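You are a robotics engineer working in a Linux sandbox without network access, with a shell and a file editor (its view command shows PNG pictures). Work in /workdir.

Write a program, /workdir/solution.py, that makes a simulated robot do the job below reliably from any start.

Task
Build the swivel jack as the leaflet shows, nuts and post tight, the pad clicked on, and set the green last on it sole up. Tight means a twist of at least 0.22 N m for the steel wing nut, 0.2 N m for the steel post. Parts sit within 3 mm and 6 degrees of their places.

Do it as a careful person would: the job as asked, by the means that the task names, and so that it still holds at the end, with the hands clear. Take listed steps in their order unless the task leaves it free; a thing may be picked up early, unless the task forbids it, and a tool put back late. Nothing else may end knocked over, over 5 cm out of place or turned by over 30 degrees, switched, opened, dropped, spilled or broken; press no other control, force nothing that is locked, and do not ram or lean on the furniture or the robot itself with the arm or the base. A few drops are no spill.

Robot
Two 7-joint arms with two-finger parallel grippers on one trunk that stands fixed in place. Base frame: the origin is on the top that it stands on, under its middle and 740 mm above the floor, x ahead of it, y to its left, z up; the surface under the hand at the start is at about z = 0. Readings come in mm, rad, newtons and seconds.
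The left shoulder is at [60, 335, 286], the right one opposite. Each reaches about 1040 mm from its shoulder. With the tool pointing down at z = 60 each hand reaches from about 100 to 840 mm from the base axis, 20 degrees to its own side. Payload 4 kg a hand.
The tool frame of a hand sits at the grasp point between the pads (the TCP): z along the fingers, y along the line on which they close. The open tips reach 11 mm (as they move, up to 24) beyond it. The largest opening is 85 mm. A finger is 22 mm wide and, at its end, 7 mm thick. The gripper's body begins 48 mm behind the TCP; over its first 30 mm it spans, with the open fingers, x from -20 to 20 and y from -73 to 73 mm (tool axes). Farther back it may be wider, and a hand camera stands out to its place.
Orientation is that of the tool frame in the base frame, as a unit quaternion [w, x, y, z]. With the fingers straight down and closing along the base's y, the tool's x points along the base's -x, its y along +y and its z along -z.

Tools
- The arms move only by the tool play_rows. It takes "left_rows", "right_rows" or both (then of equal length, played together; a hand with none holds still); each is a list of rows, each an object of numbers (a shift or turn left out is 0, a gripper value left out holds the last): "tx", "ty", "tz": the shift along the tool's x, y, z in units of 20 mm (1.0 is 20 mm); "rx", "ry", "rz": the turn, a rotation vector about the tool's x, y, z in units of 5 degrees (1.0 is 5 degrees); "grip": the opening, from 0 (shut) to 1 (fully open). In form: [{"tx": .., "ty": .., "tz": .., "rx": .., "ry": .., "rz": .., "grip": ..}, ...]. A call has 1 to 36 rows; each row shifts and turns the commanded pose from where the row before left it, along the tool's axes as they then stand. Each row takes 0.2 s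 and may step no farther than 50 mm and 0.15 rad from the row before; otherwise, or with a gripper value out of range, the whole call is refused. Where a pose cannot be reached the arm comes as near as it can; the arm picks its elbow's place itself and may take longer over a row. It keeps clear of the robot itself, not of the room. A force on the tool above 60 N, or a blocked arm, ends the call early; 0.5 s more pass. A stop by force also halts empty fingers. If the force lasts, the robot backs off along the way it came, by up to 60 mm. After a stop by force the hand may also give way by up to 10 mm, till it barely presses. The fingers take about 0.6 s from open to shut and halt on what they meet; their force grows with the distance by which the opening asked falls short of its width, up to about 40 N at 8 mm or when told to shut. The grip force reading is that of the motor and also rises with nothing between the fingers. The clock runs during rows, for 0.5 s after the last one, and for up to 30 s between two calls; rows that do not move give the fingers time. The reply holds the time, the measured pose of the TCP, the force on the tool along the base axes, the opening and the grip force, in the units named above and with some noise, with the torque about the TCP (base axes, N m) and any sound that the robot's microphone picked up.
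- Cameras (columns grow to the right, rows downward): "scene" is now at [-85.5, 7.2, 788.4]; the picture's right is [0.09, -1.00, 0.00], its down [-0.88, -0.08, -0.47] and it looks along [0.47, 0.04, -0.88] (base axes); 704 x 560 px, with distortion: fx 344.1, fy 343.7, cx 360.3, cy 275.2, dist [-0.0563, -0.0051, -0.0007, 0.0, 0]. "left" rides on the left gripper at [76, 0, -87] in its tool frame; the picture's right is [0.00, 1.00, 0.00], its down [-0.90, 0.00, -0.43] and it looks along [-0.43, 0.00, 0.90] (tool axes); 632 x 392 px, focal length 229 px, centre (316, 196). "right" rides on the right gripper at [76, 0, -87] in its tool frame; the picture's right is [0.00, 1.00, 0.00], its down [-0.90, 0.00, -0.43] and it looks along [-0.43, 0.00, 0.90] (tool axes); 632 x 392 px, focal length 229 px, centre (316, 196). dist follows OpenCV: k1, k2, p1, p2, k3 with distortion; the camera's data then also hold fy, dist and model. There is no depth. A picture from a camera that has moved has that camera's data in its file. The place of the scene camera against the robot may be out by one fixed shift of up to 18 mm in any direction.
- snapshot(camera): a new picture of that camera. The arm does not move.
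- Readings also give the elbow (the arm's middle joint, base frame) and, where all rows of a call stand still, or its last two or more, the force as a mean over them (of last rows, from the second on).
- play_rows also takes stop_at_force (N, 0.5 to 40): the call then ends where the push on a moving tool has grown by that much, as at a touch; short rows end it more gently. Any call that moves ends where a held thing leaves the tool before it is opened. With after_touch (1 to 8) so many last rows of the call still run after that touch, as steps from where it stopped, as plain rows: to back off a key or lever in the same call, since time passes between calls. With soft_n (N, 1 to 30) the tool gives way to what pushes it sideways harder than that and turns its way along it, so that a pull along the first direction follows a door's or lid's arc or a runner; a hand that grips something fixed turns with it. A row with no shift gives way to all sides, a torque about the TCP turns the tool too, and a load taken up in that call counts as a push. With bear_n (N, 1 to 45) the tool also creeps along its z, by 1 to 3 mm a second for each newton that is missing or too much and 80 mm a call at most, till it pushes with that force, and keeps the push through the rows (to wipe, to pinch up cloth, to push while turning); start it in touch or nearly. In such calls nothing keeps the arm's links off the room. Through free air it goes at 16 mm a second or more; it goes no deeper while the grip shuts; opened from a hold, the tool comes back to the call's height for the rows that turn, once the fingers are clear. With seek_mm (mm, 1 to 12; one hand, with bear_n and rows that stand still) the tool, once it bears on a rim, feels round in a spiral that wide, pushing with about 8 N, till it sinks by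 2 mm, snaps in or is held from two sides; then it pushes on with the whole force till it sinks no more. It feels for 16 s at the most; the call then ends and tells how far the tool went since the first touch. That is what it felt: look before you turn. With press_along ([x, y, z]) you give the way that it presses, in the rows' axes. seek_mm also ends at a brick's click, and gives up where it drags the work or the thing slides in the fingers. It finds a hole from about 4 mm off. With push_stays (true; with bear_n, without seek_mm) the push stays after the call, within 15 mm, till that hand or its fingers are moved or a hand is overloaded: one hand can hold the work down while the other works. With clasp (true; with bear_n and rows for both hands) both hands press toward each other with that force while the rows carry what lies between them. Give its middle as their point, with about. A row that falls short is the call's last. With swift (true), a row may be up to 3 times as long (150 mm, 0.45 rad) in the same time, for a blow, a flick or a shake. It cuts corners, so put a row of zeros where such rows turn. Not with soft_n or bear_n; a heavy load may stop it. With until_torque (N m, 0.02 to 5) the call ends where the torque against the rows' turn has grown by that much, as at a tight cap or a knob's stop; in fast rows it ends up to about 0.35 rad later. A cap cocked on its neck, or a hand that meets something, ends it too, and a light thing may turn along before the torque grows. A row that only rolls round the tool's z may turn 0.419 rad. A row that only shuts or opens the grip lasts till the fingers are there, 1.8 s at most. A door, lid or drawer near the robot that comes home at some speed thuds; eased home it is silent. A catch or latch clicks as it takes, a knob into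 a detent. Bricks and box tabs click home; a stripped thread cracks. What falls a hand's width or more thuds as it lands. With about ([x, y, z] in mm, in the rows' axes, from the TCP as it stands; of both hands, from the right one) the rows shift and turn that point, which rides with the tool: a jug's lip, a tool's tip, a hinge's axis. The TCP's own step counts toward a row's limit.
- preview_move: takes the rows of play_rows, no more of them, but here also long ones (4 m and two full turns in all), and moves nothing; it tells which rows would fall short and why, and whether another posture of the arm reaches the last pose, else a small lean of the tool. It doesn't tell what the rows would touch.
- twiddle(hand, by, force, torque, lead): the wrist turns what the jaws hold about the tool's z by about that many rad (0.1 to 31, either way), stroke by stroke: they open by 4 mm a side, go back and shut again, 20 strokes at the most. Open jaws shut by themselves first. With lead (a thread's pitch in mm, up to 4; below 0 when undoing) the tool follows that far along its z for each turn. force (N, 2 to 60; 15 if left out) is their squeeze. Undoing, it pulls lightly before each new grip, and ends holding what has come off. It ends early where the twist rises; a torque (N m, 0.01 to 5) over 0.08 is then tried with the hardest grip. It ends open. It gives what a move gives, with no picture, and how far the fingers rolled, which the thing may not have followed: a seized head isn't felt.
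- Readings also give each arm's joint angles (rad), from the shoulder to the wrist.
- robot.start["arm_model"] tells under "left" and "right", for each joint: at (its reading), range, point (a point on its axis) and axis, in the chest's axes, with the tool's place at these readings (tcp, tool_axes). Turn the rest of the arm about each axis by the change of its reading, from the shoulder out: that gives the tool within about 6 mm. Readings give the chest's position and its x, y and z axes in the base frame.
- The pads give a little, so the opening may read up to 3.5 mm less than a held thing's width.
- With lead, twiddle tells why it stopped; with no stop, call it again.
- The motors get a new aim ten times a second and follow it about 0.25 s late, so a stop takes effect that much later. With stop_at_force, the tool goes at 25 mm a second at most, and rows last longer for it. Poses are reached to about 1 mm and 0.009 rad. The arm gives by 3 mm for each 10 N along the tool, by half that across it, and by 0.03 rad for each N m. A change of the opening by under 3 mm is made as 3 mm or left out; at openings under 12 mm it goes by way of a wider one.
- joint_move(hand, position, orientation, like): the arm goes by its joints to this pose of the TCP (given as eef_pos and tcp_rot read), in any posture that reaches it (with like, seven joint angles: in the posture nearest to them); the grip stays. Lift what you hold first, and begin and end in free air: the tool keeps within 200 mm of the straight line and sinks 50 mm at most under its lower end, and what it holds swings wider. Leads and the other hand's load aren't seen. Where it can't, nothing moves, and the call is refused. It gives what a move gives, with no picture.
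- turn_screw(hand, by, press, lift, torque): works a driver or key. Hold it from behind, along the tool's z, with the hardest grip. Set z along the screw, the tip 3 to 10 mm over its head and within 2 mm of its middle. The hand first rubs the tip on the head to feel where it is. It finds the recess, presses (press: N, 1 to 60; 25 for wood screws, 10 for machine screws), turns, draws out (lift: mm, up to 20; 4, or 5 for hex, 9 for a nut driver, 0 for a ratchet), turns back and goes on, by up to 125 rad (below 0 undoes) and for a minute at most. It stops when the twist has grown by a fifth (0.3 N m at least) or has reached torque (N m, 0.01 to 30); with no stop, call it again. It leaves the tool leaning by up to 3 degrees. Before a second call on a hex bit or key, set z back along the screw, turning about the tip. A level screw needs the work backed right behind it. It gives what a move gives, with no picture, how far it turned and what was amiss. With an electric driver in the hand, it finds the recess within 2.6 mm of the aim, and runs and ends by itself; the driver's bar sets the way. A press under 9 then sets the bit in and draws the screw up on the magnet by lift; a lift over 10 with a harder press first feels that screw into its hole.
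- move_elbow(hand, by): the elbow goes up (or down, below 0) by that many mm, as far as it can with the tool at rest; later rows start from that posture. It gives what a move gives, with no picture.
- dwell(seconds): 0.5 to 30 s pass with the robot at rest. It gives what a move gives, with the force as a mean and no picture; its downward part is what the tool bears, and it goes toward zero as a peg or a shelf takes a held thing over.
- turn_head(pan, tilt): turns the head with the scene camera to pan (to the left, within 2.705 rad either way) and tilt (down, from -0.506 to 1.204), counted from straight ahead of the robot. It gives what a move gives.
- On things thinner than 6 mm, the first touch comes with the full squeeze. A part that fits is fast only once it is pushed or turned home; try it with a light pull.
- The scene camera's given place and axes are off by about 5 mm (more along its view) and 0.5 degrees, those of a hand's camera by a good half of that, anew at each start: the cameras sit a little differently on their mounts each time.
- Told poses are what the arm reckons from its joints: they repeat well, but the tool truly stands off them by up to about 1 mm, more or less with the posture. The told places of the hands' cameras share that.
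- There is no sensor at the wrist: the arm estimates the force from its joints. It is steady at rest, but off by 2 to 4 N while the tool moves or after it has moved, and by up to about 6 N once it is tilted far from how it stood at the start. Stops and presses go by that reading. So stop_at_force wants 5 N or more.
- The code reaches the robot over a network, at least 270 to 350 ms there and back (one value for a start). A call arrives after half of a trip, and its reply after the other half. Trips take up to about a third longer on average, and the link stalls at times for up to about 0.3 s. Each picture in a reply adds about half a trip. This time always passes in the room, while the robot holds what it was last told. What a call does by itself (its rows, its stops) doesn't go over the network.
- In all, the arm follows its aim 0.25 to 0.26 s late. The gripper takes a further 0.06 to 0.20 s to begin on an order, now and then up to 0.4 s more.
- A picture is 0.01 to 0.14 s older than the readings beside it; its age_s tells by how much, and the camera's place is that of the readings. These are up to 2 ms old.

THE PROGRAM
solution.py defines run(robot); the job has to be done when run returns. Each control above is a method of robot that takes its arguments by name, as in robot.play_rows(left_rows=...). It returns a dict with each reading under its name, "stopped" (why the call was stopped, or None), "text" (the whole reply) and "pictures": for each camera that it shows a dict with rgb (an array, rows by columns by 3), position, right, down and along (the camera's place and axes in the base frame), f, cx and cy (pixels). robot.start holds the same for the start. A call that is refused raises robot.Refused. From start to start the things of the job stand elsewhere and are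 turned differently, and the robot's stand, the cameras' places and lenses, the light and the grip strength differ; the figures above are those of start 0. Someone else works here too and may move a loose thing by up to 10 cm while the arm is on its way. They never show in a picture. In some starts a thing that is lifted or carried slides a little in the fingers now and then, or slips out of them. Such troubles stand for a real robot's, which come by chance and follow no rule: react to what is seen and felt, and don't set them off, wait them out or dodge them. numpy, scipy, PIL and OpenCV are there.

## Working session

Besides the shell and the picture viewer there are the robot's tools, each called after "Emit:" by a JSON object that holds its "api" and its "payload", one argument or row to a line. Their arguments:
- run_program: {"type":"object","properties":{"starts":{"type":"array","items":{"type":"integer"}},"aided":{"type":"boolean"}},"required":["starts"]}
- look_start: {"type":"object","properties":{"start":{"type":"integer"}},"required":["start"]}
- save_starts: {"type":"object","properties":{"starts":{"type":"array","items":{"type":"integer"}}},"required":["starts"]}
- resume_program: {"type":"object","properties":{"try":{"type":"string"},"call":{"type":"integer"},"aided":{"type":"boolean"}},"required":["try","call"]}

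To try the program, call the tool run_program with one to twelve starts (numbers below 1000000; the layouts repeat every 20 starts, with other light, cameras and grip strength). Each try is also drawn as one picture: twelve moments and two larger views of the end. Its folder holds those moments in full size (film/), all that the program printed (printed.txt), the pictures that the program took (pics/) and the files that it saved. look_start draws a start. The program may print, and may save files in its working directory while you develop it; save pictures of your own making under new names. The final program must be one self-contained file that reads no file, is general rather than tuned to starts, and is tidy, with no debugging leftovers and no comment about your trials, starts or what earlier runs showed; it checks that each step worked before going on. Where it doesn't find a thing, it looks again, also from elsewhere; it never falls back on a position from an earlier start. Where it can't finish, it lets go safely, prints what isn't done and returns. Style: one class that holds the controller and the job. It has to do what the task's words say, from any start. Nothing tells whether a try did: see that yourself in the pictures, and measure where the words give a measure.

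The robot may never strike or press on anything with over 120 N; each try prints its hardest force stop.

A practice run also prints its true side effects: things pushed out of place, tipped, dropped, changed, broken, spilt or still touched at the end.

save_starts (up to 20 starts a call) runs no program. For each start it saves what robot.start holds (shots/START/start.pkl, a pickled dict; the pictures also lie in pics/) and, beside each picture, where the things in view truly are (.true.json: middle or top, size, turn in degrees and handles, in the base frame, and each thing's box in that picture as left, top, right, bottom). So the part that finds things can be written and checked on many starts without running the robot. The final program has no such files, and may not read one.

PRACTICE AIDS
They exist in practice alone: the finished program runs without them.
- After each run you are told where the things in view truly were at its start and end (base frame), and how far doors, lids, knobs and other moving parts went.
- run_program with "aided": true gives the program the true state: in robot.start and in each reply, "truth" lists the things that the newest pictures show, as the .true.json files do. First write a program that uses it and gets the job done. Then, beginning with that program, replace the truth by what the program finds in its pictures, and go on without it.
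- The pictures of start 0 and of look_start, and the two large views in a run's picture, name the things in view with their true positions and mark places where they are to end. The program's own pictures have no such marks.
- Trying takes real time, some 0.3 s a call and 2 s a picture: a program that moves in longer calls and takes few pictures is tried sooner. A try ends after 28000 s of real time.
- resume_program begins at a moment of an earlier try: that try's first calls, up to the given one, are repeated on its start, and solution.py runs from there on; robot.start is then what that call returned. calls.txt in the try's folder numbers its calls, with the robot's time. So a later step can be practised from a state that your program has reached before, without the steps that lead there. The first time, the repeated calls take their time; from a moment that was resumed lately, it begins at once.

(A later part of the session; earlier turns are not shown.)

```bash
cd /workdir && cat src/g_class.py
```

```text
class JackBuilder:
    """The controller for both arms, and the job. A step that cannot be done raises RuntimeError."""

    def __init__(self, robot):
        self.robot, self.reading = robot, robot.start
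        self.mount = {camera: np.eye(4) for camera in (*HANDS, "scene")}
        self.wood = {}
        self.fixtures, self.supports = [(TRUNK, np.eye(4))], []
        self.bed, self.things = None, []
        self.held = dict.fromkeys(HANDS)
        self.aimed = {hand: self.tool(hand) for hand in HANDS}

    # ------------------------------------------------------------ readings and moves

    def tool(self, hand):
        turn = Rotation.from_quat(np.roll(self.reading[hand + "_tcp_rot"], -1))
        return pose(self.reading[hand + "_eef_pos"], turn.as_matrix())

    def width(self, hand):
        return self.reading[hand + "_gripper_width"]

    def call(self, control, **arguments):
        """Runs a control of the robot; returns why it was stopped, if it was."""
        self.reading = getattr(self.robot, control)(**arguments)
        if "hand" in arguments:
            self.aimed[arguments["hand"]] = self.tool(arguments["hand"])
        return self.reading["stopped"]

    def follow(self, hand, way, opening=None, **options):
        """Moves the tool through the poses and keeps track of the commanded one, on which rows build."""
        for first in range(0, len(way), 36):
            leg = [self.aimed[hand], *way[first:first + 36]]
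            rows = rows_through(leg)
            if opening is not None:
                rows[0]["grip"] = float(np.clip(opening / FULLY_OPEN, 0, 1))
            stopped = self.call("play_rows", **{hand + "_rows": rows}, **options)
            now = self.tool(hand)
            if stopped and "on the row's line" in stopped:
                self.aimed[hand] = min((T for A, B in zip(leg, leg[1:]) for T in between(A, B, 0.2, 0.5)),
                                       key=lambda T: sum(gap(T, now)))
            elif stopped or "bear_n" in options or max(gap(leg[-1], now)) > 8:
                self.aimed[hand] = now
            else:
                free = not options and max(gap(leg[0], leg[-1])) > 8
                self.aimed[hand] = part_way(leg[-1], now, 0.4 * free)
            if stopped:
                return stopped
        return None

    def glide(self, hand, goal, step=20.0, **options):
        return self.follow(hand, between(self.aimed[hand], goal, step), **options)

    def rise(self, hand, by, step=20.0):
        return self.glide(hand, shifted(self.aimed[hand], by * UP), step)

    def set_opening(self, hand, width):
        self.follow(hand, [self.aimed[hand]], width)

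    def obstacles(self, *but):
        return self.fixtures + [(thing.shape, thing.T) for thing in self.things
                                if thing.hand is None and not any(thing is other for other in but)]

    def room(self, hand, T, enough):
        """The clearance of the hand, with what it holds, if it stood at T."""
        others, thing, other = self.obstacles(), self.held[hand], partner(hand)
        others.append((hand_shape(self.width(other)), self.tool(other)))
        if self.held[other]:
            others.append((self.held[other].shape, self.tool(other) @ self.held[other].in_hand))
        least = clearance(hand_shape(self.width(hand)), T, others, enough)
        return min(least, clearance(thing.shape, T @ thing.in_hand, others, enough)) if thing else least

    def routes(self, hand, goal):
        """Clear ways to the goal, the lowest first: straight, or else up, across and down again."""
        start, heavy = self.aimed[hand], self.held[hand] and self.held[hand].shape.radius > 100
        pace = (25.0, 5.0) if heavy else (45.0, 8.0)
        at_ends = min(20.0, *(self.room(hand, T, 21) - 0.5 for T in (start, goal)))
        top = max(start[2, 3], goal[2, 3])
        for height, by_middle in product((0, *top + np.array([0, 35, 70, 120, 180, 250])), (False, True)):
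            corners = [start, *(shifted(T, max(0, height - T[2, 3]) * UP) for T in (start, goal)), goal]
            if by_middle:
                outward = unit((start[:3, 3] + goal[:3, 3] - 2 * SHOULDERS[hand]) * (1, 1, 0) + (150, 0, 0))
                middle = between(*corners[1:3], yaw=self.unwound(hand, start, goal), count=2)[0]
                corners.insert(2, shifted(middle, 130 * outward))
            way = [start]
            for A, B in zip(corners, corners[1:]):
                if max(gap(A, B)) > 0.01:
                    way += between(A, B, *pace, self.unwound(hand, A, B))
            if all(strain_at(hand, T) < np.inf and self.room(hand, T, 21) >= min(20, at_ends + min(
                    np.linalg.norm((T - end)[:2, 3]) for end in (start, goal)) / 8) for T in way[1:]):
                yield way

    @staticmethod
    def unwound(hand, A, B):
        """The turn about the vertical from A to B that keeps the wrist within its range."""
        short = yaw_between(A, B)
        roll = winding(hand, B) - winding(hand, A) + wrapped(bearing(hand, B) - bearing(hand, A))
        return short + 360 * round((roll - short) / 360)

    def in_reach(self, hand, way):
        rows = rows_through(way)
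        stride = -(-len(rows) // 36)
        rows = rows_through([*way[:-1:stride], way[-1]])
        return "every row is in reach" in self.robot.preview_move(**{hand + "_rows": rows})["text"]

    def travel(self, hand, goal, then=(), opening=None):
        """Goes through free air to the goal, in a posture that also reaches the poses `then`."""
        for way in islice(self.routes(hand, goal), 2):
            if len(way) == 1 or self.in_reach(hand, [*way, *then]):
                if self.follow(hand, way[1:] or way, opening):
                    return False
                if max(gap(self.tool(hand), goal)) < 4:
                    return True
                break
        return self.swing(hand, goal, then, opening)

    def swing(self, hand, goal, then=(), opening=None):
        """Goes to the goal by a joint move high above the bench, which may change the arm's posture."""
        above = shifted(goal, max(0, 260 - goal[2, 3]) * UP)
        joints, strain = postures(hand, above)
        if strain.min() == np.inf:
            return False
        strain = strain + 0.1 * np.abs(joints - self.reading[hand + "_joint angles"]).sum(1)
        if self.tool(hand)[2, 3] < 250:
            self.rise(hand, 260 - self.tool(hand)[2, 3], 40)
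        try:
            if self.call("joint_move", hand=hand, position=above[:3, 3].tolist(), like=joints[strain.argmin()].tolist(),
                         orientation=np.roll(Rotation.from_matrix(above[:3, :3]).as_quat(), 1).tolist()):
                return False
        except self.robot.Refused:
            return False
        if opening is not None:
            self.set_opening(hand, opening)
        if not self.in_reach(hand, [self.aimed[hand], goal, *then]):
            return False
        return not self.glide(hand, goal, 35) and max(gap(self.tool(hand), goal)) < 4

    def park(self, hand):
        side = 1 if hand == "left" else -1
        rest = shifted(pointing_down(180 + 20 * side), (400, 560 * side, 290))
        if gap(self.tool(hand), rest)[0] > 30:
            self.travel(hand, rest)

    def make_way(self, hand):
        self.park(partner(hand))

    # ------------------------------------------------------------ looking

    def view_of(self, camera, picture):
        rgb, centre = np.ascontiguousarray(picture["rgb"]), np.array([picture["cx"], picture["cy"]]) - 0.5
        axes = np.column_stack([picture["right"], picture["down"], picture["along"]])
        told = pose(picture["position"], Rotation.from_matrix(axes).as_matrix())
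        if "dist" in picture:
            lens = np.array([[picture["f"], 0, centre[0]], [0, picture["f"], centre[1]], [0, 0, 1]])
            rgb = cv2.undistort(rgb, lens, np.array(picture["dist"], float))
        view = Record(told=told, T=told @ self.mount[camera], f=picture["f"], centre=centre, chroma=chroma(rgb),
                      tones=cv2.GaussianBlur(np.sqrt(rgb.astype(np.float32) / 255), (0, 0), 0.6))
        fingers = np.zeros(rgb.shape[:2], np.uint8)
        if camera in HANDS:
            paint(fingers, hand_shape(self.width(camera)).in_view, self.tool(camera), view, value=1)
        view.free = cv2.dilate(fingers, np.ones((5, 5), np.uint8)) == 0
        if camera not in self.wood:
            self.wood[camera] = wood_tint(view)
        view.colours = colours_of(view.chroma - self.wood[camera])
        return view

    def look(self, camera):
        return self.view_of(camera, self.robot.snapshot(camera=camera)["pictures"][camera])

    def look_at(self, hand, point, yaws=None, distance=270.0, leans=(-20, 0, -35, 15)):
        """A view of the point from one of these sides, or None if the hand gets to none."""
        now = yaw_between(pointing_down(0), self.tool(hand))
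        options = []
        for (i, yaw), (k, lean) in product(enumerate(yaws or now + np.array([0, 30, -30, 60, -60, 100, -100, 180])),
                                           enumerate(leans)):
            T = viewing(point, yaw, lean, distance)
            options.append((strain_at(hand, T) + 0.3 * i + 0.3 * k + 9 * (abs(winding(hand, T)) > 155), T))
        options = [T for cost, T in sorted(options, key=lambda option: option[0])
                   if cost < np.inf and self.room(hand, T, 25) >= 25]
        for T in options[:3]:
            if self.travel(hand, T, opening=None if self.held[hand] else FULLY_OPEN):
                return self.look(hand)
        return None

    def floor_under(self, points, margin=0.0, sunk=False):
        """The height of the bench, the board or whatever else bears at each point."""
        level = np.zeros(len(points))
        for shape, T in self.supports[:-1] if sunk else self.supports:
            top = shape.solids[0].corners
            over = (np.abs(apply(inverse(T), points) - shape.middle)[:, :2] < np.ptp(top, axis=0)[:2] / 2 + margin)
            level = np.maximum(level, over.all(1) * (T[2, 3] + top[:, 2].max()))
        return level

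    def settled(self, shape, T):
        """T lowered or raised until the shape rests on what is under it."""
        points = apply(T, shape.skin)
        in_holder = shape is KINDS["brass pin"] and tilt_of(T) < 10
        return shifted(T, (self.floor_under(points, -1.0, in_holder) - points[:, 2]).max() * UP)

    def likeness(self, shape, T, views, others):
        """How well colour and edges in the views speak for the shape at T, from 0 to 1."""
        colour = [colour_match(shape, T, view, evidence_of(view, shape.colour, others), 1)[0] for view in views]
        return np.mean(colour) * edge_support(shape, T, views, others) if views else 0.0

    def showing(self, shape, T, views, others, count=3):
        """The nearest of the views that show most of the shape."""
        points = apply(T, shape.skin[::7])
        scored = [(np.linalg.norm(view.T[:3, 3] - T[:3, 3]) / share ** 2, view) for view in views
                  for share in [unhidden(view, points, others).mean()] if share > 0.45]
        return [view for _, view in sorted(scored, key=lambda pair: pair[0])[:count]]

    def measure(self, shape, T, views, others, thorough=False):
        """The likeness and the pose of a loose part near T: flat on its floor, or else leaning."""
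        flat, others = T, in_the_way(shape, T, views, others)
        for reaches in ((6, 4), (3, 2, 2)):
            flat = self.settled(shape, self.levelled(shape, flat))
            flat = fit(shape, flat, views, (9, 9, 0.1, 0.1, 0.1, 20), reaches, others)
        found = [(1.1 * self.likeness(shape, flat, views, others), flat)]
        if len(views) > 1:
            starts = [T]
            if thorough:
                starts += [self.settled(shape, twisted(flat, 0, spin(way)[:3, 0] * lean * 25 / max(25, shape.radius / 2),
                                                       apply(flat, shape.middle)))
                           for way in range(0, 360, 90) for lean in (28, 58)]
            for start in starts:
                leaning = fit(shape, start, views, (9, 9, 6, 20, 20, 20), (7, 5, 4, 3, 2, 2), others)
                if abs(self.settled(shape, leaning)[2, 3] - leaning[2, 3]) < 3.5:
                    found.append((self.likeness(shape, leaning, views, others), leaning))
        return max(found, key=lambda pair: pair[0])

    @staticmethod
    def levelled(shape, T):
        """T tipped into the nearest way in which the shape rests on a flat floor."""
        ups = [T[:3, :3] @ pose(turn=rest)[2, :3] for rest in shape.rests]
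        if not shape.period:
            across = unit(UP - T[2, 2] * T[:3, 2])
            ups = [pose(turn=rest)[2, 2] * T[:3, 2] + abs(pose(turn=rest)[2, 0]) * across for rest in shape.rests]
        elif shape.period == 180:
            ups += [T[:3, :3] @ (pose(turn=rest)[2, :3] * (-1, -1, 1)) for rest in shape.rests]
        return twisted(T, 0, tip_over(max(ups, key=lambda up: up[2]), UP), apply(T, shape.middle))

    def guesses(self, shape, view, evidence, pixel):
        """The likeliest resting poses of the shape over a patch of its colour."""
        found = []
        for rest in shape.rests:
            span = shape.period if rest == UPRIGHT else 180 if shape.reversible else 360
            for yaw in range(0, max(span, 1), 20 if shape.radius < 40 else 10):
                T = spin(yaw) @ pose(turn=rest)
                body = shape.solids[0].corners.mean(0)
                for _ in range(2):
                    centre = apply(T, body)
                    T = self.settled(shape, shifted(T, on_level(view, pixel, centre[2]) - centre))
                centre = apply(T, body)
                at, depth = project(view, centre)
                score, shift = colour_match(shape, T, view, evidence, int(min(shape.radius, 30) * view.f / depth))
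                found.append((score, shifted(T, on_level(view, at + shift, centre[2]) - centre)))
        return [T for score, T in sorted(found, key=lambda pair: -pair[0])[:2] if score > 0.3]

    def candidates(self, names, views, others):
        """Likely poses of parts of one colour, best first, as (likeness in one view, name, pose)."""
        patches, tried, found = [], [], []
        for view in views:
            evidence = evidence_of(view, KINDS[names[0]].colour, others)
            for pixel, area in blobs(view, evidence):
                at = on_level(view, pixel, 20)
                if 50 < area < 30000 and (np.abs(at[:2] - (280, 100)) < (380, 700)).all():
                    patches.append((np.linalg.norm(at - view.T[:3, 3]) / area ** 0.25, at, area, pixel, view, evidence))
        for _, at, area, pixel, view, evidence in sorted(patches, key=lambda patch: patch[0]):
            if sum(np.linalg.norm(at - earlier) < 25 for earlier in tried) < 2:
                tried.append(at)
                for name in dict.fromkeys(names):
                    shape = KINDS[name]
                    for T in self.guesses(shape, view, evidence, pixel) if 0.1 < area / shape.radius ** 2 < 7 else ():
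                        T = fit(shape, T, [view], (9, 9, 0.1, 0.1, 0.1, 20), (5, 3, 2))
                        score = colour_match(shape, T, view, evidence, 1)[0] * edge_support(shape, T, [view], others)
                        found.append((score, name, T))
        return sorted(found, key=lambda entry: -entry[0])

    def spot(self, names, views):
        """Adds the named parts to the known things wherever the views show them."""
        for colour in (GREEN, TEAL, RED, GOLD, GREY):
            wanted, others, patches = [name for name in names if KINDS[name].colour == colour], self.obstacles(), []
            for score, name, T in self.candidates(wanted, views, others) if wanted else ():
                shape, at = KINDS[name], apply(T, KINDS[name].middle)
                rivals = [patch for patch in patches if np.linalg.norm(patch.at - at) < 20 + shape.radius / 3]
                seen = self.showing(shape, T, views, others) if score > shape.least / 3 else []
                if seen and len(rivals) < 3 and not any(patch.score > max(0.4, 1.5 * score) for patch in rivals):
                    score, T = self.measure(shape, T, seen, others)
                    patches.append(Record(name=name, shape=shape, T=T, at=at, views=seen, score=score))
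            for patch in sorted(patches, key=lambda patch: -patch.score):
                taken = any(distance_to(piece, apply(inverse(thing.T), patch.at)) < 5 for thing in self.things
                            if thing.hand is None and not thing.built for piece in thing.shape.solids)
                if patch.name in wanted and patch.score > patch.shape.least / 3 and not taken:
                    if patch.score < 0.35:
                        patch.score, patch.T = self.measure(patch.shape, patch.T, patch.views, others, True)
                    if patch.score > patch.shape.least:
                        wanted.remove(patch.name)
                        self.things.append(Record(**vars(patch), hand=None, built=False))

    def missing(self):
        known = [thing.name for thing in self.things]
        return [name for name in KINDS for _ in range(1 + (name in PAIRS) - known.count(name))]

    def find_bed(self, view):
        """The bed's pose from the patch of its size and colour, or None."""
        evidence, found = evidence_of(view, GREY, ()), [(0.12, None)]
        for pixel, area in blobs(view, evidence):
            if 15000 < area < 70000:
                turns = [shifted(spin(yaw), on_level(view, pixel, 22) - 10 * UP) for yaw in range(0, 180, 10)]
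                T = max(turns, key=lambda T: colour_match(BED, T, view, evidence)[0])
                for end in (0, 180):
                    T = fit(BED, T @ spin(end), [view], (30, 30, 0.1, 0.1, 0.1, 10), (12, 8, 5, 3, 2))
                    label = project(view, apply(T, [(x, -58, 10) for x in range(50, 112, 4)]))[0]
                    shine = cv2.remap(view.tones, *label.T[:, None].astype(np.float32), cv2.INTER_LINEAR).mean()
                    found.append((self.likeness(BED, T, [view], ()) + 0.2 * (shine - 0.7), T))
        return max(found, key=lambda pair: pair[0])[1]

    def set_out(self, T):
        """Lays out the bed and what stands around it."""
        self.bed = Record(name="bed", shape=BED, T=T, hand=None, built=True)
        self.things = [self.bed]
        self.supports = [(shape, T) for shape in (BOARD, BED, RACK, HOLDER)]
        self.fixtures = [(TRUNK, np.eye(4))] + [(shape, T) for shape in (BOARD, RACK, HOLDER, LEAFLET, FLANNEL)]
```

```bash
cd /workdir && cat src/h_job.py src/i_put.py
```

```text
    def survey(self):
        """Finds the bed, calibrates both hand cameras on it and notes where the parts lie."""
        T = self.find_bed(self.view_of("scene", self.robot.start["pictures"]["scene"]))
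        for hand, y in product(HANDS, (100, 300, -100)):
            if T is None:
                self.make_way(hand)
                view = self.look_at(hand, (300, y, 20), distance=380)
                T = self.find_bed(view) if view else None
        if T is None:
            raise RuntimeError("the bed plate was not found")
        self.set_out(T)
        views = []
        for hand, side, nearest in (("right", 1, -130), ("left", -1, -30)):
            self.make_way(hand)
            lookouts = [(260 * side, 150, 180, 300), (260 * side, nearest, 180, 300), (20 * side, 0, 180 + 85 * side, 250),
                        (0, 20 - 70 * side, 180, 280), (0, 0, 180 - 85 * side, 250)]
            seen = [self.look_at(hand, apply(T, (x, y, 0)), [yaw, yaw - 25, yaw + 25], distance)
                    for x, y, yaw, distance in lookouts]
            seen = [view for view in seen if view]
            starts = [T] + [place for place in map(self.find_bed, seen[-3:]) if place is not None]
            starts.append(part_way(starts[-1], starts[min(1, len(starts) - 1)], 0.5))
            T = max((calibrate(BED, start, seen) for start in starts), key=lambda fitted: fitted.support).T
            self.mount[hand] = calibrate(BED, T, seen).mount
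            if edge_support(BED, T, seen) < 0.25:
                raise RuntimeError(f"the {hand} camera does not see the bed plate clearly")
            self.set_out(T)
            views += seen
        self.spot(self.missing(), views)

    def loose(self, name, near=None):
        """A loose part of that name; it is searched for from more and more places if none is known."""
        spots = [apply(self.bed.T, (x, y, 0)) for x in (300, 100, -120, -330, 480, -500) for y in (170, 20, -140)]
        if near is not None:
            spots = [near, near] + sorted(spots, key=lambda spot: np.linalg.norm(spot - near))
        views = []
        for number, spot in enumerate([None, *spots]):
            if spot is not None:
                hand = "left" if spot[1] > 150 else "right"
                self.make_way(hand)
                view = self.look_at(hand, spot, list(180 + (-1) ** number * np.array([40, 0, 80, -40])), 250)
                views = (views + [view] * (view is not None))[-3:]
                self.spot(self.missing(), views)
            found = [thing for thing in self.things if thing.name == name and not thing.built]
            if found:
                return max(found, key=lambda thing: thing.score)
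        raise RuntimeError(f"the {name} was not found")

    def knows(self, thing):
        return any(thing is other for other in self.things)

    def forget(self, thing):
        self.things = [other for other in self.things if other is not thing]

    def confirm(self, thing, view):
        """Measures a loose thing again with a new view. False if it is no longer there."""
        others = self.obstacles(thing)
        T = fit(thing.shape, thing.T, [view], (3, 3, 0.5, 1, 1, 5), (6, 4, 3, 2), others)
        views = [view, *thing.views[:2]]
        score, T = self.measure(thing.shape, T, views, others)
        if score < 0.3:
            score, T = self.measure(thing.shape, T, views, others, True)
        fresh = self.likeness(thing.shape, T, [view], others)
        if min(score, fresh) < 0.85 * thing.shape.least or gap(T, thing.T)[0] > 8 + thing.shape.radius / 2:
            return False
        thing.T, thing.score, thing.views = T, score, views
        return True

    def review(self, view, target):
        """Checks the loose things around the target in a new view, and finds again those that have moved."""
        for thing in [thing for thing in self.things if not thing.built and thing.hand is None]:
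            others = self.obstacles(thing)
            if thing is target or (gap(thing.T, target.T)[0] < 110 + thing.shape.radius
                                   and unhidden(view, apply(thing.T, thing.shape.skin[::7]), others).mean() > 0.8):
                if not self.confirm(thing, view):
                    self.forget(thing)
        self.spot(self.missing(), [view])

    # ------------------------------------------------------------ choosing a grip

    def aliases(self, thing):
        """The poses that describe the thing for a grip: a round one with its x downhill, a lying nut unrolled."""
        shape, poses = thing.shape, [thing.T]
        if shape.reversible:
            poses.append(thing.T @ pose(2 * shape.middle * UP, UPSIDE_DOWN))
            poses = [T for T in poses if T[2, 2] > -0.3]
        if not shape.period:
            return [T @ spin(heading(-T[2, :3]) if tilt_of(T) > 1 else -heading(T[:3, 0])) for T in poses]
        if thing.name == "wing nut" and tilt_of(thing.T) > 60:
            return [T @ spin(heading(T[2, :3]) - 90) for T in poses]
        return poses

    def grips(self, thing, place):
        """Ways to hold the thing clear of its floor, as (cost, its pose, the tool in its frame, width)."""
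        shape, seat = thing.shape, place.seats()[0]
        for T, (x, low, high, width, facing), yaw, lean, offset in product(
                self.aliases(thing), shape.grips, range(0, 360, 180 if shape.period else 15), place.leans, (0, 5, -5)):
            lying, middle = tilt_of(T) > 60, (low + high) / 2
            tip, depth = finger_tip(width), 15 if lying else min(15, (high - low) / 2 + 6)
            grip = pose((x, 0, middle)) @ pointing_down(facing + yaw, lean) @ pose((offset, 0, depth - tip))
            slant, later = (tilt_of(where @ grip @ pose(turn=UPSIDE_DOWN)) for where in (T, seat))
            if slant > 57 or offset and (lying or not lean):
                continue
            tips = box((-11, 11), np.outer((-1, 1), (width / 2, width / 2 + 15)).ravel(), (tip,))
            if lying:  # the fingers' lowest corner goes under the middle of the line
                corner = apply(grip, tips[apply(T @ grip, tips)[:, 2].argmin()])
                grip = shifted(grip, (middle - corner[2]) * min(1, slant / 30) * UP)
            grip = shifted(grip, max(0, 1.2 - place.drop - apply(grip, tips)[:, 2].min()) * UP * (abs(lean) < 55))
            tips = apply(T @ grip, tips)
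            way = unit(T[2, :3] - T[2, :3] @ grip[:3, 1] * grip[:3, 1])
            lift = (self.floor_under(tips, 1) + shape.floor_gap - tips[:, 2]).max()
            grip = shifted(grip, way * max(0, lift) / (T[2, :3] @ way))
            line = apply(inverse(grip), np.linspace((x, 0, low), (x, 0, high), 21))
            held = ((np.abs(line[:, 0]) < 10) & (line[:, 2] < tip)).mean() * (high - low)
            if held > 2.2:
                askew = abs((T @ grip)[2, 1]) * lying
                yield (later / 30) ** 2 + (slant / 40) ** 2 + 5 / held + abs(offset) / 25 + 6 * askew, T, grip, width

    def fits_at(self, hand, T, opening, others, rises=(0, 12, 30, 55)):
        """Whether the open hand comes down to T without touching anything."""
        return all(clearance(hand_shape(opening), shifted(T, rise * UP), others, 3) > 0.6 for rise in rises)

    def landing(self, hand, thing, place, grip, width, start):
        """The best of the place's seats for this grip, as (cost, the thing's pose there), or None."""
        options, others = [], self.obstacles(thing)
        for seat, yaw in product(place.seats(), range(0, 360, place.keyed or 15)):
            seat = pose(seat[:3, 3], (spin(yaw) @ seat)[:3, :3])
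            T = shifted(seat @ grip, place.drop * UP)
            cost = strain_at(hand, T, shifted(T, (place.entry + 40) * UP)) + abs(self.unwound(hand, start, T)) / 200
            options.append((cost + place.dislike(hand, T), seat, T))
        for cost, seat, T in sorted(options, key=lambda option: option[0]):
            if cost < 4 and self.fits_at(hand, T, width + 7, others) and clearance(
                    thing.shape, shifted(seat, (place.entry + 2) * UP), others, 3) > -1:
                return cost, seat
        return None

    def plans(self, thing, place):
        """Grips with which one hand can both take the thing and put it in its place, the best first."""
        options, others, landings, ready = [], self.obstacles(thing), {}, []
        for (cost, T, grip, width), hand in product(self.grips(thing, place), HANDS):
            at = T @ grip
            cost += abs(self.unwound(hand, self.tool(hand), at)) / 200 + gap(self.tool(hand), at)[0] / 500
            options.append((cost + overwound(hand, at), hand, T, grip, width))
        for cost, hand, T, grip, width in sorted(options, key=lambda option: option[0]):
            while ready and ready[0].cost < cost + 0.3:
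                yield ready.pop(0)
            at = T @ grip
            cost += strain_at(hand, at, shifted(at, 60 * UP))
            key = hand, *grip[2].round(2), round(heading(grip[:3, 1])) * bool(place.keyed)
            if cost == np.inf or landings.get(key, True) is None:
                continue
            spare = next((spare for spare in (18, 11, 6) if self.fits_at(
                hand, at, min(width + spare, FULLY_OPEN), [*others, (thing.shape, T)])), None)
            if spare is not None and self.fits_at(hand, at, width + 2, others, (1.5 - thing.shape.floor_gap,)):
                landings[key] = self.landing(hand, thing, place, grip, width, at)
                if landings[key] is not None:
                    ready.append(Record(cost=cost + landings[key][0] + (18 - spare) / 10, hand=hand, at=at, grip=grip,
                                        width=width, opening=width + spare, seat=landings[key][1]))
                    ready.sort(key=lambda plan: plan.cost)
        yield from ready

    # ------------------------------------------------------------ picking up and putting in

    def hover(self, hand, T, least):
        """T raised by at least that much, and until the hand is well clear of everything."""
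        poses = [shifted(T, rise * UP) for rise in least + np.arange(0, 121, 10)]
        return next((T for T in poses if self.room(hand, T, 13) > 12), poses[-1])

    def approach(self, thing, place):
        """Brings a hand over the thing and measures it from there. Returns the plan, or None if there is none."""
        for _ in range(4):
            for plan in islice(self.plans(thing, place), 4):
                self.make_way(plan.hand)
                if self.travel(plan.hand, self.hover(plan.hand, plan.at, 65), [plan.at], FULLY_OPEN):
                    break
            else:
                return None
            self.review(self.look(plan.hand), thing)
            if not self.knows(thing):
                return None
            over = self.tool(plan.hand)
            for again in islice(self.plans(thing, place), 6):
                if (again.hand == plan.hand and gap(again.at, over)[1] < 13
                        and np.linalg.norm((again.at - over)[:2, 3]) < 15):
                    return again
        return None

    def take(self, thing, plan):
        """Grips the thing as planned and lifts it. False if the fingers do not find it."""
        hand, start = plan.hand, self.aimed[plan.hand]
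        above = shifted(plan.at, (start[2, 3] - plan.at[2, 3] - 5) * UP)
        self.follow(hand, between(start, above, 5, 4) + between(above, plan.at, 5), plan.opening, stop_at_force=9)
        if self.tool(hand)[2, 3] - plan.at[2, 3] < 3:
            slip = apply(inverse(self.tool(hand)), plan.at[:3, 3]) * (1, 0, 1)
            self.set_opening(hand, 0)
            if -5 < self.width(hand) - plan.width < 2.5:
                self.note_held(hand, thing, shifted(inverse(plan.grip), slip))
                self.rise(hand, 40, 15)
                return self.holding(hand)
            self.set_opening(hand, plan.opening)
        self.rise(hand, 60)
        return False

    def note_held(self, hand, thing, in_hand):
        thing.hand, thing.in_hand, thing.width, self.held[hand] = hand, in_hand, self.width(hand), thing

    def holding(self, hand):
        """Whether the hand still holds its thing. One that has slipped out is forgotten, to be found anew."""
        thing = self.held[hand]
        if thing and self.width(hand) < 0.6 * thing.width:
            thing.T, self.held[hand] = self.tool(hand) @ thing.in_hand, None
            self.forget(thing)
        return self.held[hand] is not None

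    def regard(self, hand, view):
        """Measures how the held thing sits in the fingers."""
        thing, tool = self.held[hand], self.tool(hand)
        T = fit(thing.shape, tool @ thing.in_hand, [view], (1.5, 1, 0.3, 0.2, 1, 0.3), (6, 4, 3, 2, 2), axes=tool[:3, :3])
        thing.in_hand = inverse(tool) @ T

    def refit(self, view, parts):
        """Measures the bed again in a new view, and then the built parts named on it."""
        held = [(thing.shape, self.tool(hand) @ thing.in_hand) for hand, thing in self.held.items() if thing]
        level = pose((*self.bed.T[:2, 3], 12), (0, 0, heading(self.bed.T[:3, 0])))
        self.bed.T = fit(BED, level, [view], (1.5, 1.5, 0.3, 0.01, 0.01, 0.3), (5, 3, 2, 2), self.obstacles(self.bed) + held)
        for thing in self.things:
            if thing.built and thing is not self.bed:
                thing.T = self.bed.T @ thing.on_bed
        for thing in parts:
            if thing is not self.bed:
                thing.T = fit(thing.shape, thing.T, [view], (0.4, 0.4, 0.02, 0.01, 0.01, 0.5), (3, 2, 2),
                              self.obstacles(thing) + held)
                thing.on_bed = inverse(self.bed.T) @ thing.T

    def aim(self, hand, place, seat):
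        """Looks at the held thing over its place. Returns the tool's pose that seats it, or None."""
        thing = self.held[hand]
        goal = seat @ inverse(thing.in_hand)
        if not self.travel(hand, self.hover(hand, goal, place.entry + 40), [goal]) or not self.holding(hand):
            return None
        if not place.on:
            return goal
        view = self.look(hand)
        self.regard(hand, view)
        self.refit(view, place.on)
        exact = place.seats()[0]
        turn = yaw_between(exact, self.tool(hand) @ thing.in_hand)
        if place.keyed:
            turn = place.keyed * round(turn / place.keyed)
        return pose(exact[:3, 3], (spin(turn) @ exact)[:3, :3]) @ inverse(thing.in_hand)

    def lower(self, hand, goal, entry, end, force):
        """Lowers the held thing until the tool is `end` above the goal or meets something; returns its height."""
        mouth, inside = shifted(goal, (entry + 3) * UP), shifted(goal, max(entry - 4, end) * UP)
        self.glide(hand, mouth, 12)
        way = between(mouth, inside, 1.2) + between(inside, shifted(goal, end * UP), 5)
        self.follow(hand, way, stop_at_force=force)
        return self.tool(hand)[2, 3] - goal[2, 3]

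    def press(self, hand, force, **options):
        """Pushes straight down with that force."""
        return self.follow(hand, [self.aimed[hand]] * 3, bear_n=force,
                           press_along=(-self.aimed[hand][2, :3]).tolist(), **options)

    def slide_in(self, hand, place, goal):
        """Slides the held thing onto its shaft or into its hole, feeling for it if need be."""
        end = place.drop - 0.7
        short = self.lower(hand, goal, place.entry, end, 9)
        if short > max(end + 3, place.entry - 4) and self.holding(hand):
            self.rise(hand, 2)
            self.press(hand, 10, seek_mm=4)
            short = self.tool(hand)[2, 3] - goal[2, 3]
        return short < max(end + 3, place.entry - 4) and self.holding(hand)

    def set_down(self, hand, place, goal):
        self.lower(hand, goal, 4, place.drop / 2, 6)
        return self.holding(hand)

    def let_go(self, hand, rise):
        thing = self.held[hand]
        thing.T, thing.hand, thing.views, self.held[hand] = self.tool(hand) @ thing.in_hand, None, [], None
        self.set_opening(hand, thing.width + 9)
        self.rise(hand, rise)

    def seated(self, thing, hand, T):
        """Looks whether the thing that was let go sits at T, and if so counts it as built."""
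        view = self.look(hand)
        thing.built, thing.on_bed = True, inverse(self.bed.T) @ T
        self.refit(view, [thing])
        thing.built = edge_support(thing.shape, thing.T, [view], self.obstacles(thing)) > 0.12
        return thing.built

    def deliver(self, plan, place):
        """Puts the held thing in the place. If that fails, it goes back to where it was taken."""
        hand, thing = plan.hand, self.held[plan.hand]
        for _ in range(3):
            goal = self.aim(hand, place, plan.seat)
            if goal is not None and place.fix(hand, place, goal):
                seat = goal @ thing.in_hand
                self.let_go(hand, place.entry + 45)
                return self.seated(thing, hand, seat) if place.on else True
            if not self.holding(hand):
                self.rise(hand, 60)
                return False
        self.put_back(plan)
        return False

    def put_back(self, plan):
        if self.travel(plan.hand, self.hover(plan.hand, plan.at, 30), [plan.at]):
            self.glide(plan.hand, plan.at, 5, stop_at_force=7)
        if self.holding(plan.hand):
            self.let_go(plan.hand, 60)

    # ------------------------------------------------------------ places

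    def place(self, seats, **more):
        """Where a part can go: its seats, the turn between alike ones (0: any), and how it is put there."""
        usual = dict(on=[], keyed=0, entry=0, drop=0, leans=LEANS, dislike=overwound, fix=self.slide_in)
        return Record(seats=seats, **{**usual, **more})

    def place_on(self, base, x, y, z, entry, offset=np.eye(4), **more):
        """A place over a point of a built part, z above the bed's underside, reached `entry` below first touch."""
        def seats():
            return [pose((*apply(base.T, (x, y, 0))[:2], self.bed.T[2, 3] + z), self.bed.T[:3, :3]) @ offset]
        return self.place(seats, on=[base], entry=entry, **more)

    def resting_places(self, thing):
        """Free spots on the board from which the thing is easier to take: standing, or else lying."""
        shape, others = thing.shape, self.obstacles(thing)[2:]
        spots = [apply(self.bed.T, (x, y, 0)) for x in range(-330, 331, 30) for y in range(-45, 166, 30)]
        spots = [spot for spot in spots if np.allclose(self.floor_under(spot + turned((shape.radius + 12, 0))), 12, atol=2)]
        spots.sort(key=lambda spot: np.linalg.norm(spot[:2] - (380, 0)) / 8
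                   - min([shape.radius + 55] + [np.linalg.norm((apply(T, other.skin) - spot)[:, :2], axis=1).min()
                                                for other, T in others]))
        apart = []
        for spot in spots:
            if len(apart) < 3 and all(np.linalg.norm(spot - other) > 80 for other in apart):
                apart.append(spot)

        def laid(turn):
            return [self.settled(shape, pose(spot) @ turn @ pose(-shape.middle)) for spot in apart]
        standing = [T for yaw in range(0, shape.period or 1, 30) for T in laid(spin(yaw))]
        places = [self.place(lambda: standing, keyed=shape.period, fix=self.set_down)]
        if tilt_of(thing.T) > 45:
            level = self.levelled(shape, self.aliases(thing)[0])
            lying = [T for yaw in (60, 90, 120, -60, -90, -120)
                     for T in laid(spin(yaw - heading(level[:3, 2])) @ pose(turn=level[:3, :3]))]
            places.append(self.place(lambda: lying, keyed=360, drop=2, fix=self.set_down,
                                     leans=[side * lean for lean in range(42, 140, 12) for side in (1, -1)]))
        return places

    def fetch(self, name, place, near):
        """Picks up a part of that name in a grip that suits the place, by way of the board if no one grip serves."""
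        for _ in range(8):
            thing = self.loose(name, near)
            plan, target = self.approach(thing, place), place
            for spare in self.resting_places(thing) if plan is None else ():
                if plan is None and self.knows(thing):
                    plan, target = self.approach(thing, spare), spare
            if plan is None:
                self.forget(thing)
            elif self.take(thing, plan):
                if target is place:
                    return thing, plan
                self.deliver(plan, target)
            near = apply(thing.T, thing.shape.middle)
        raise RuntimeError(f"the {name} could not be picked up")

    def fit_part(self, name, place):
        """Fetches a part of that name and puts it in its place."""
        near = None
        for _ in range(4):
            thing, plan = self.fetch(name, place, near)
            if self.deliver(plan, place):
                return thing
            near = apply(thing.T, thing.shape.middle)
        raise RuntimeError(f"the {name} could not be put in its place")
```

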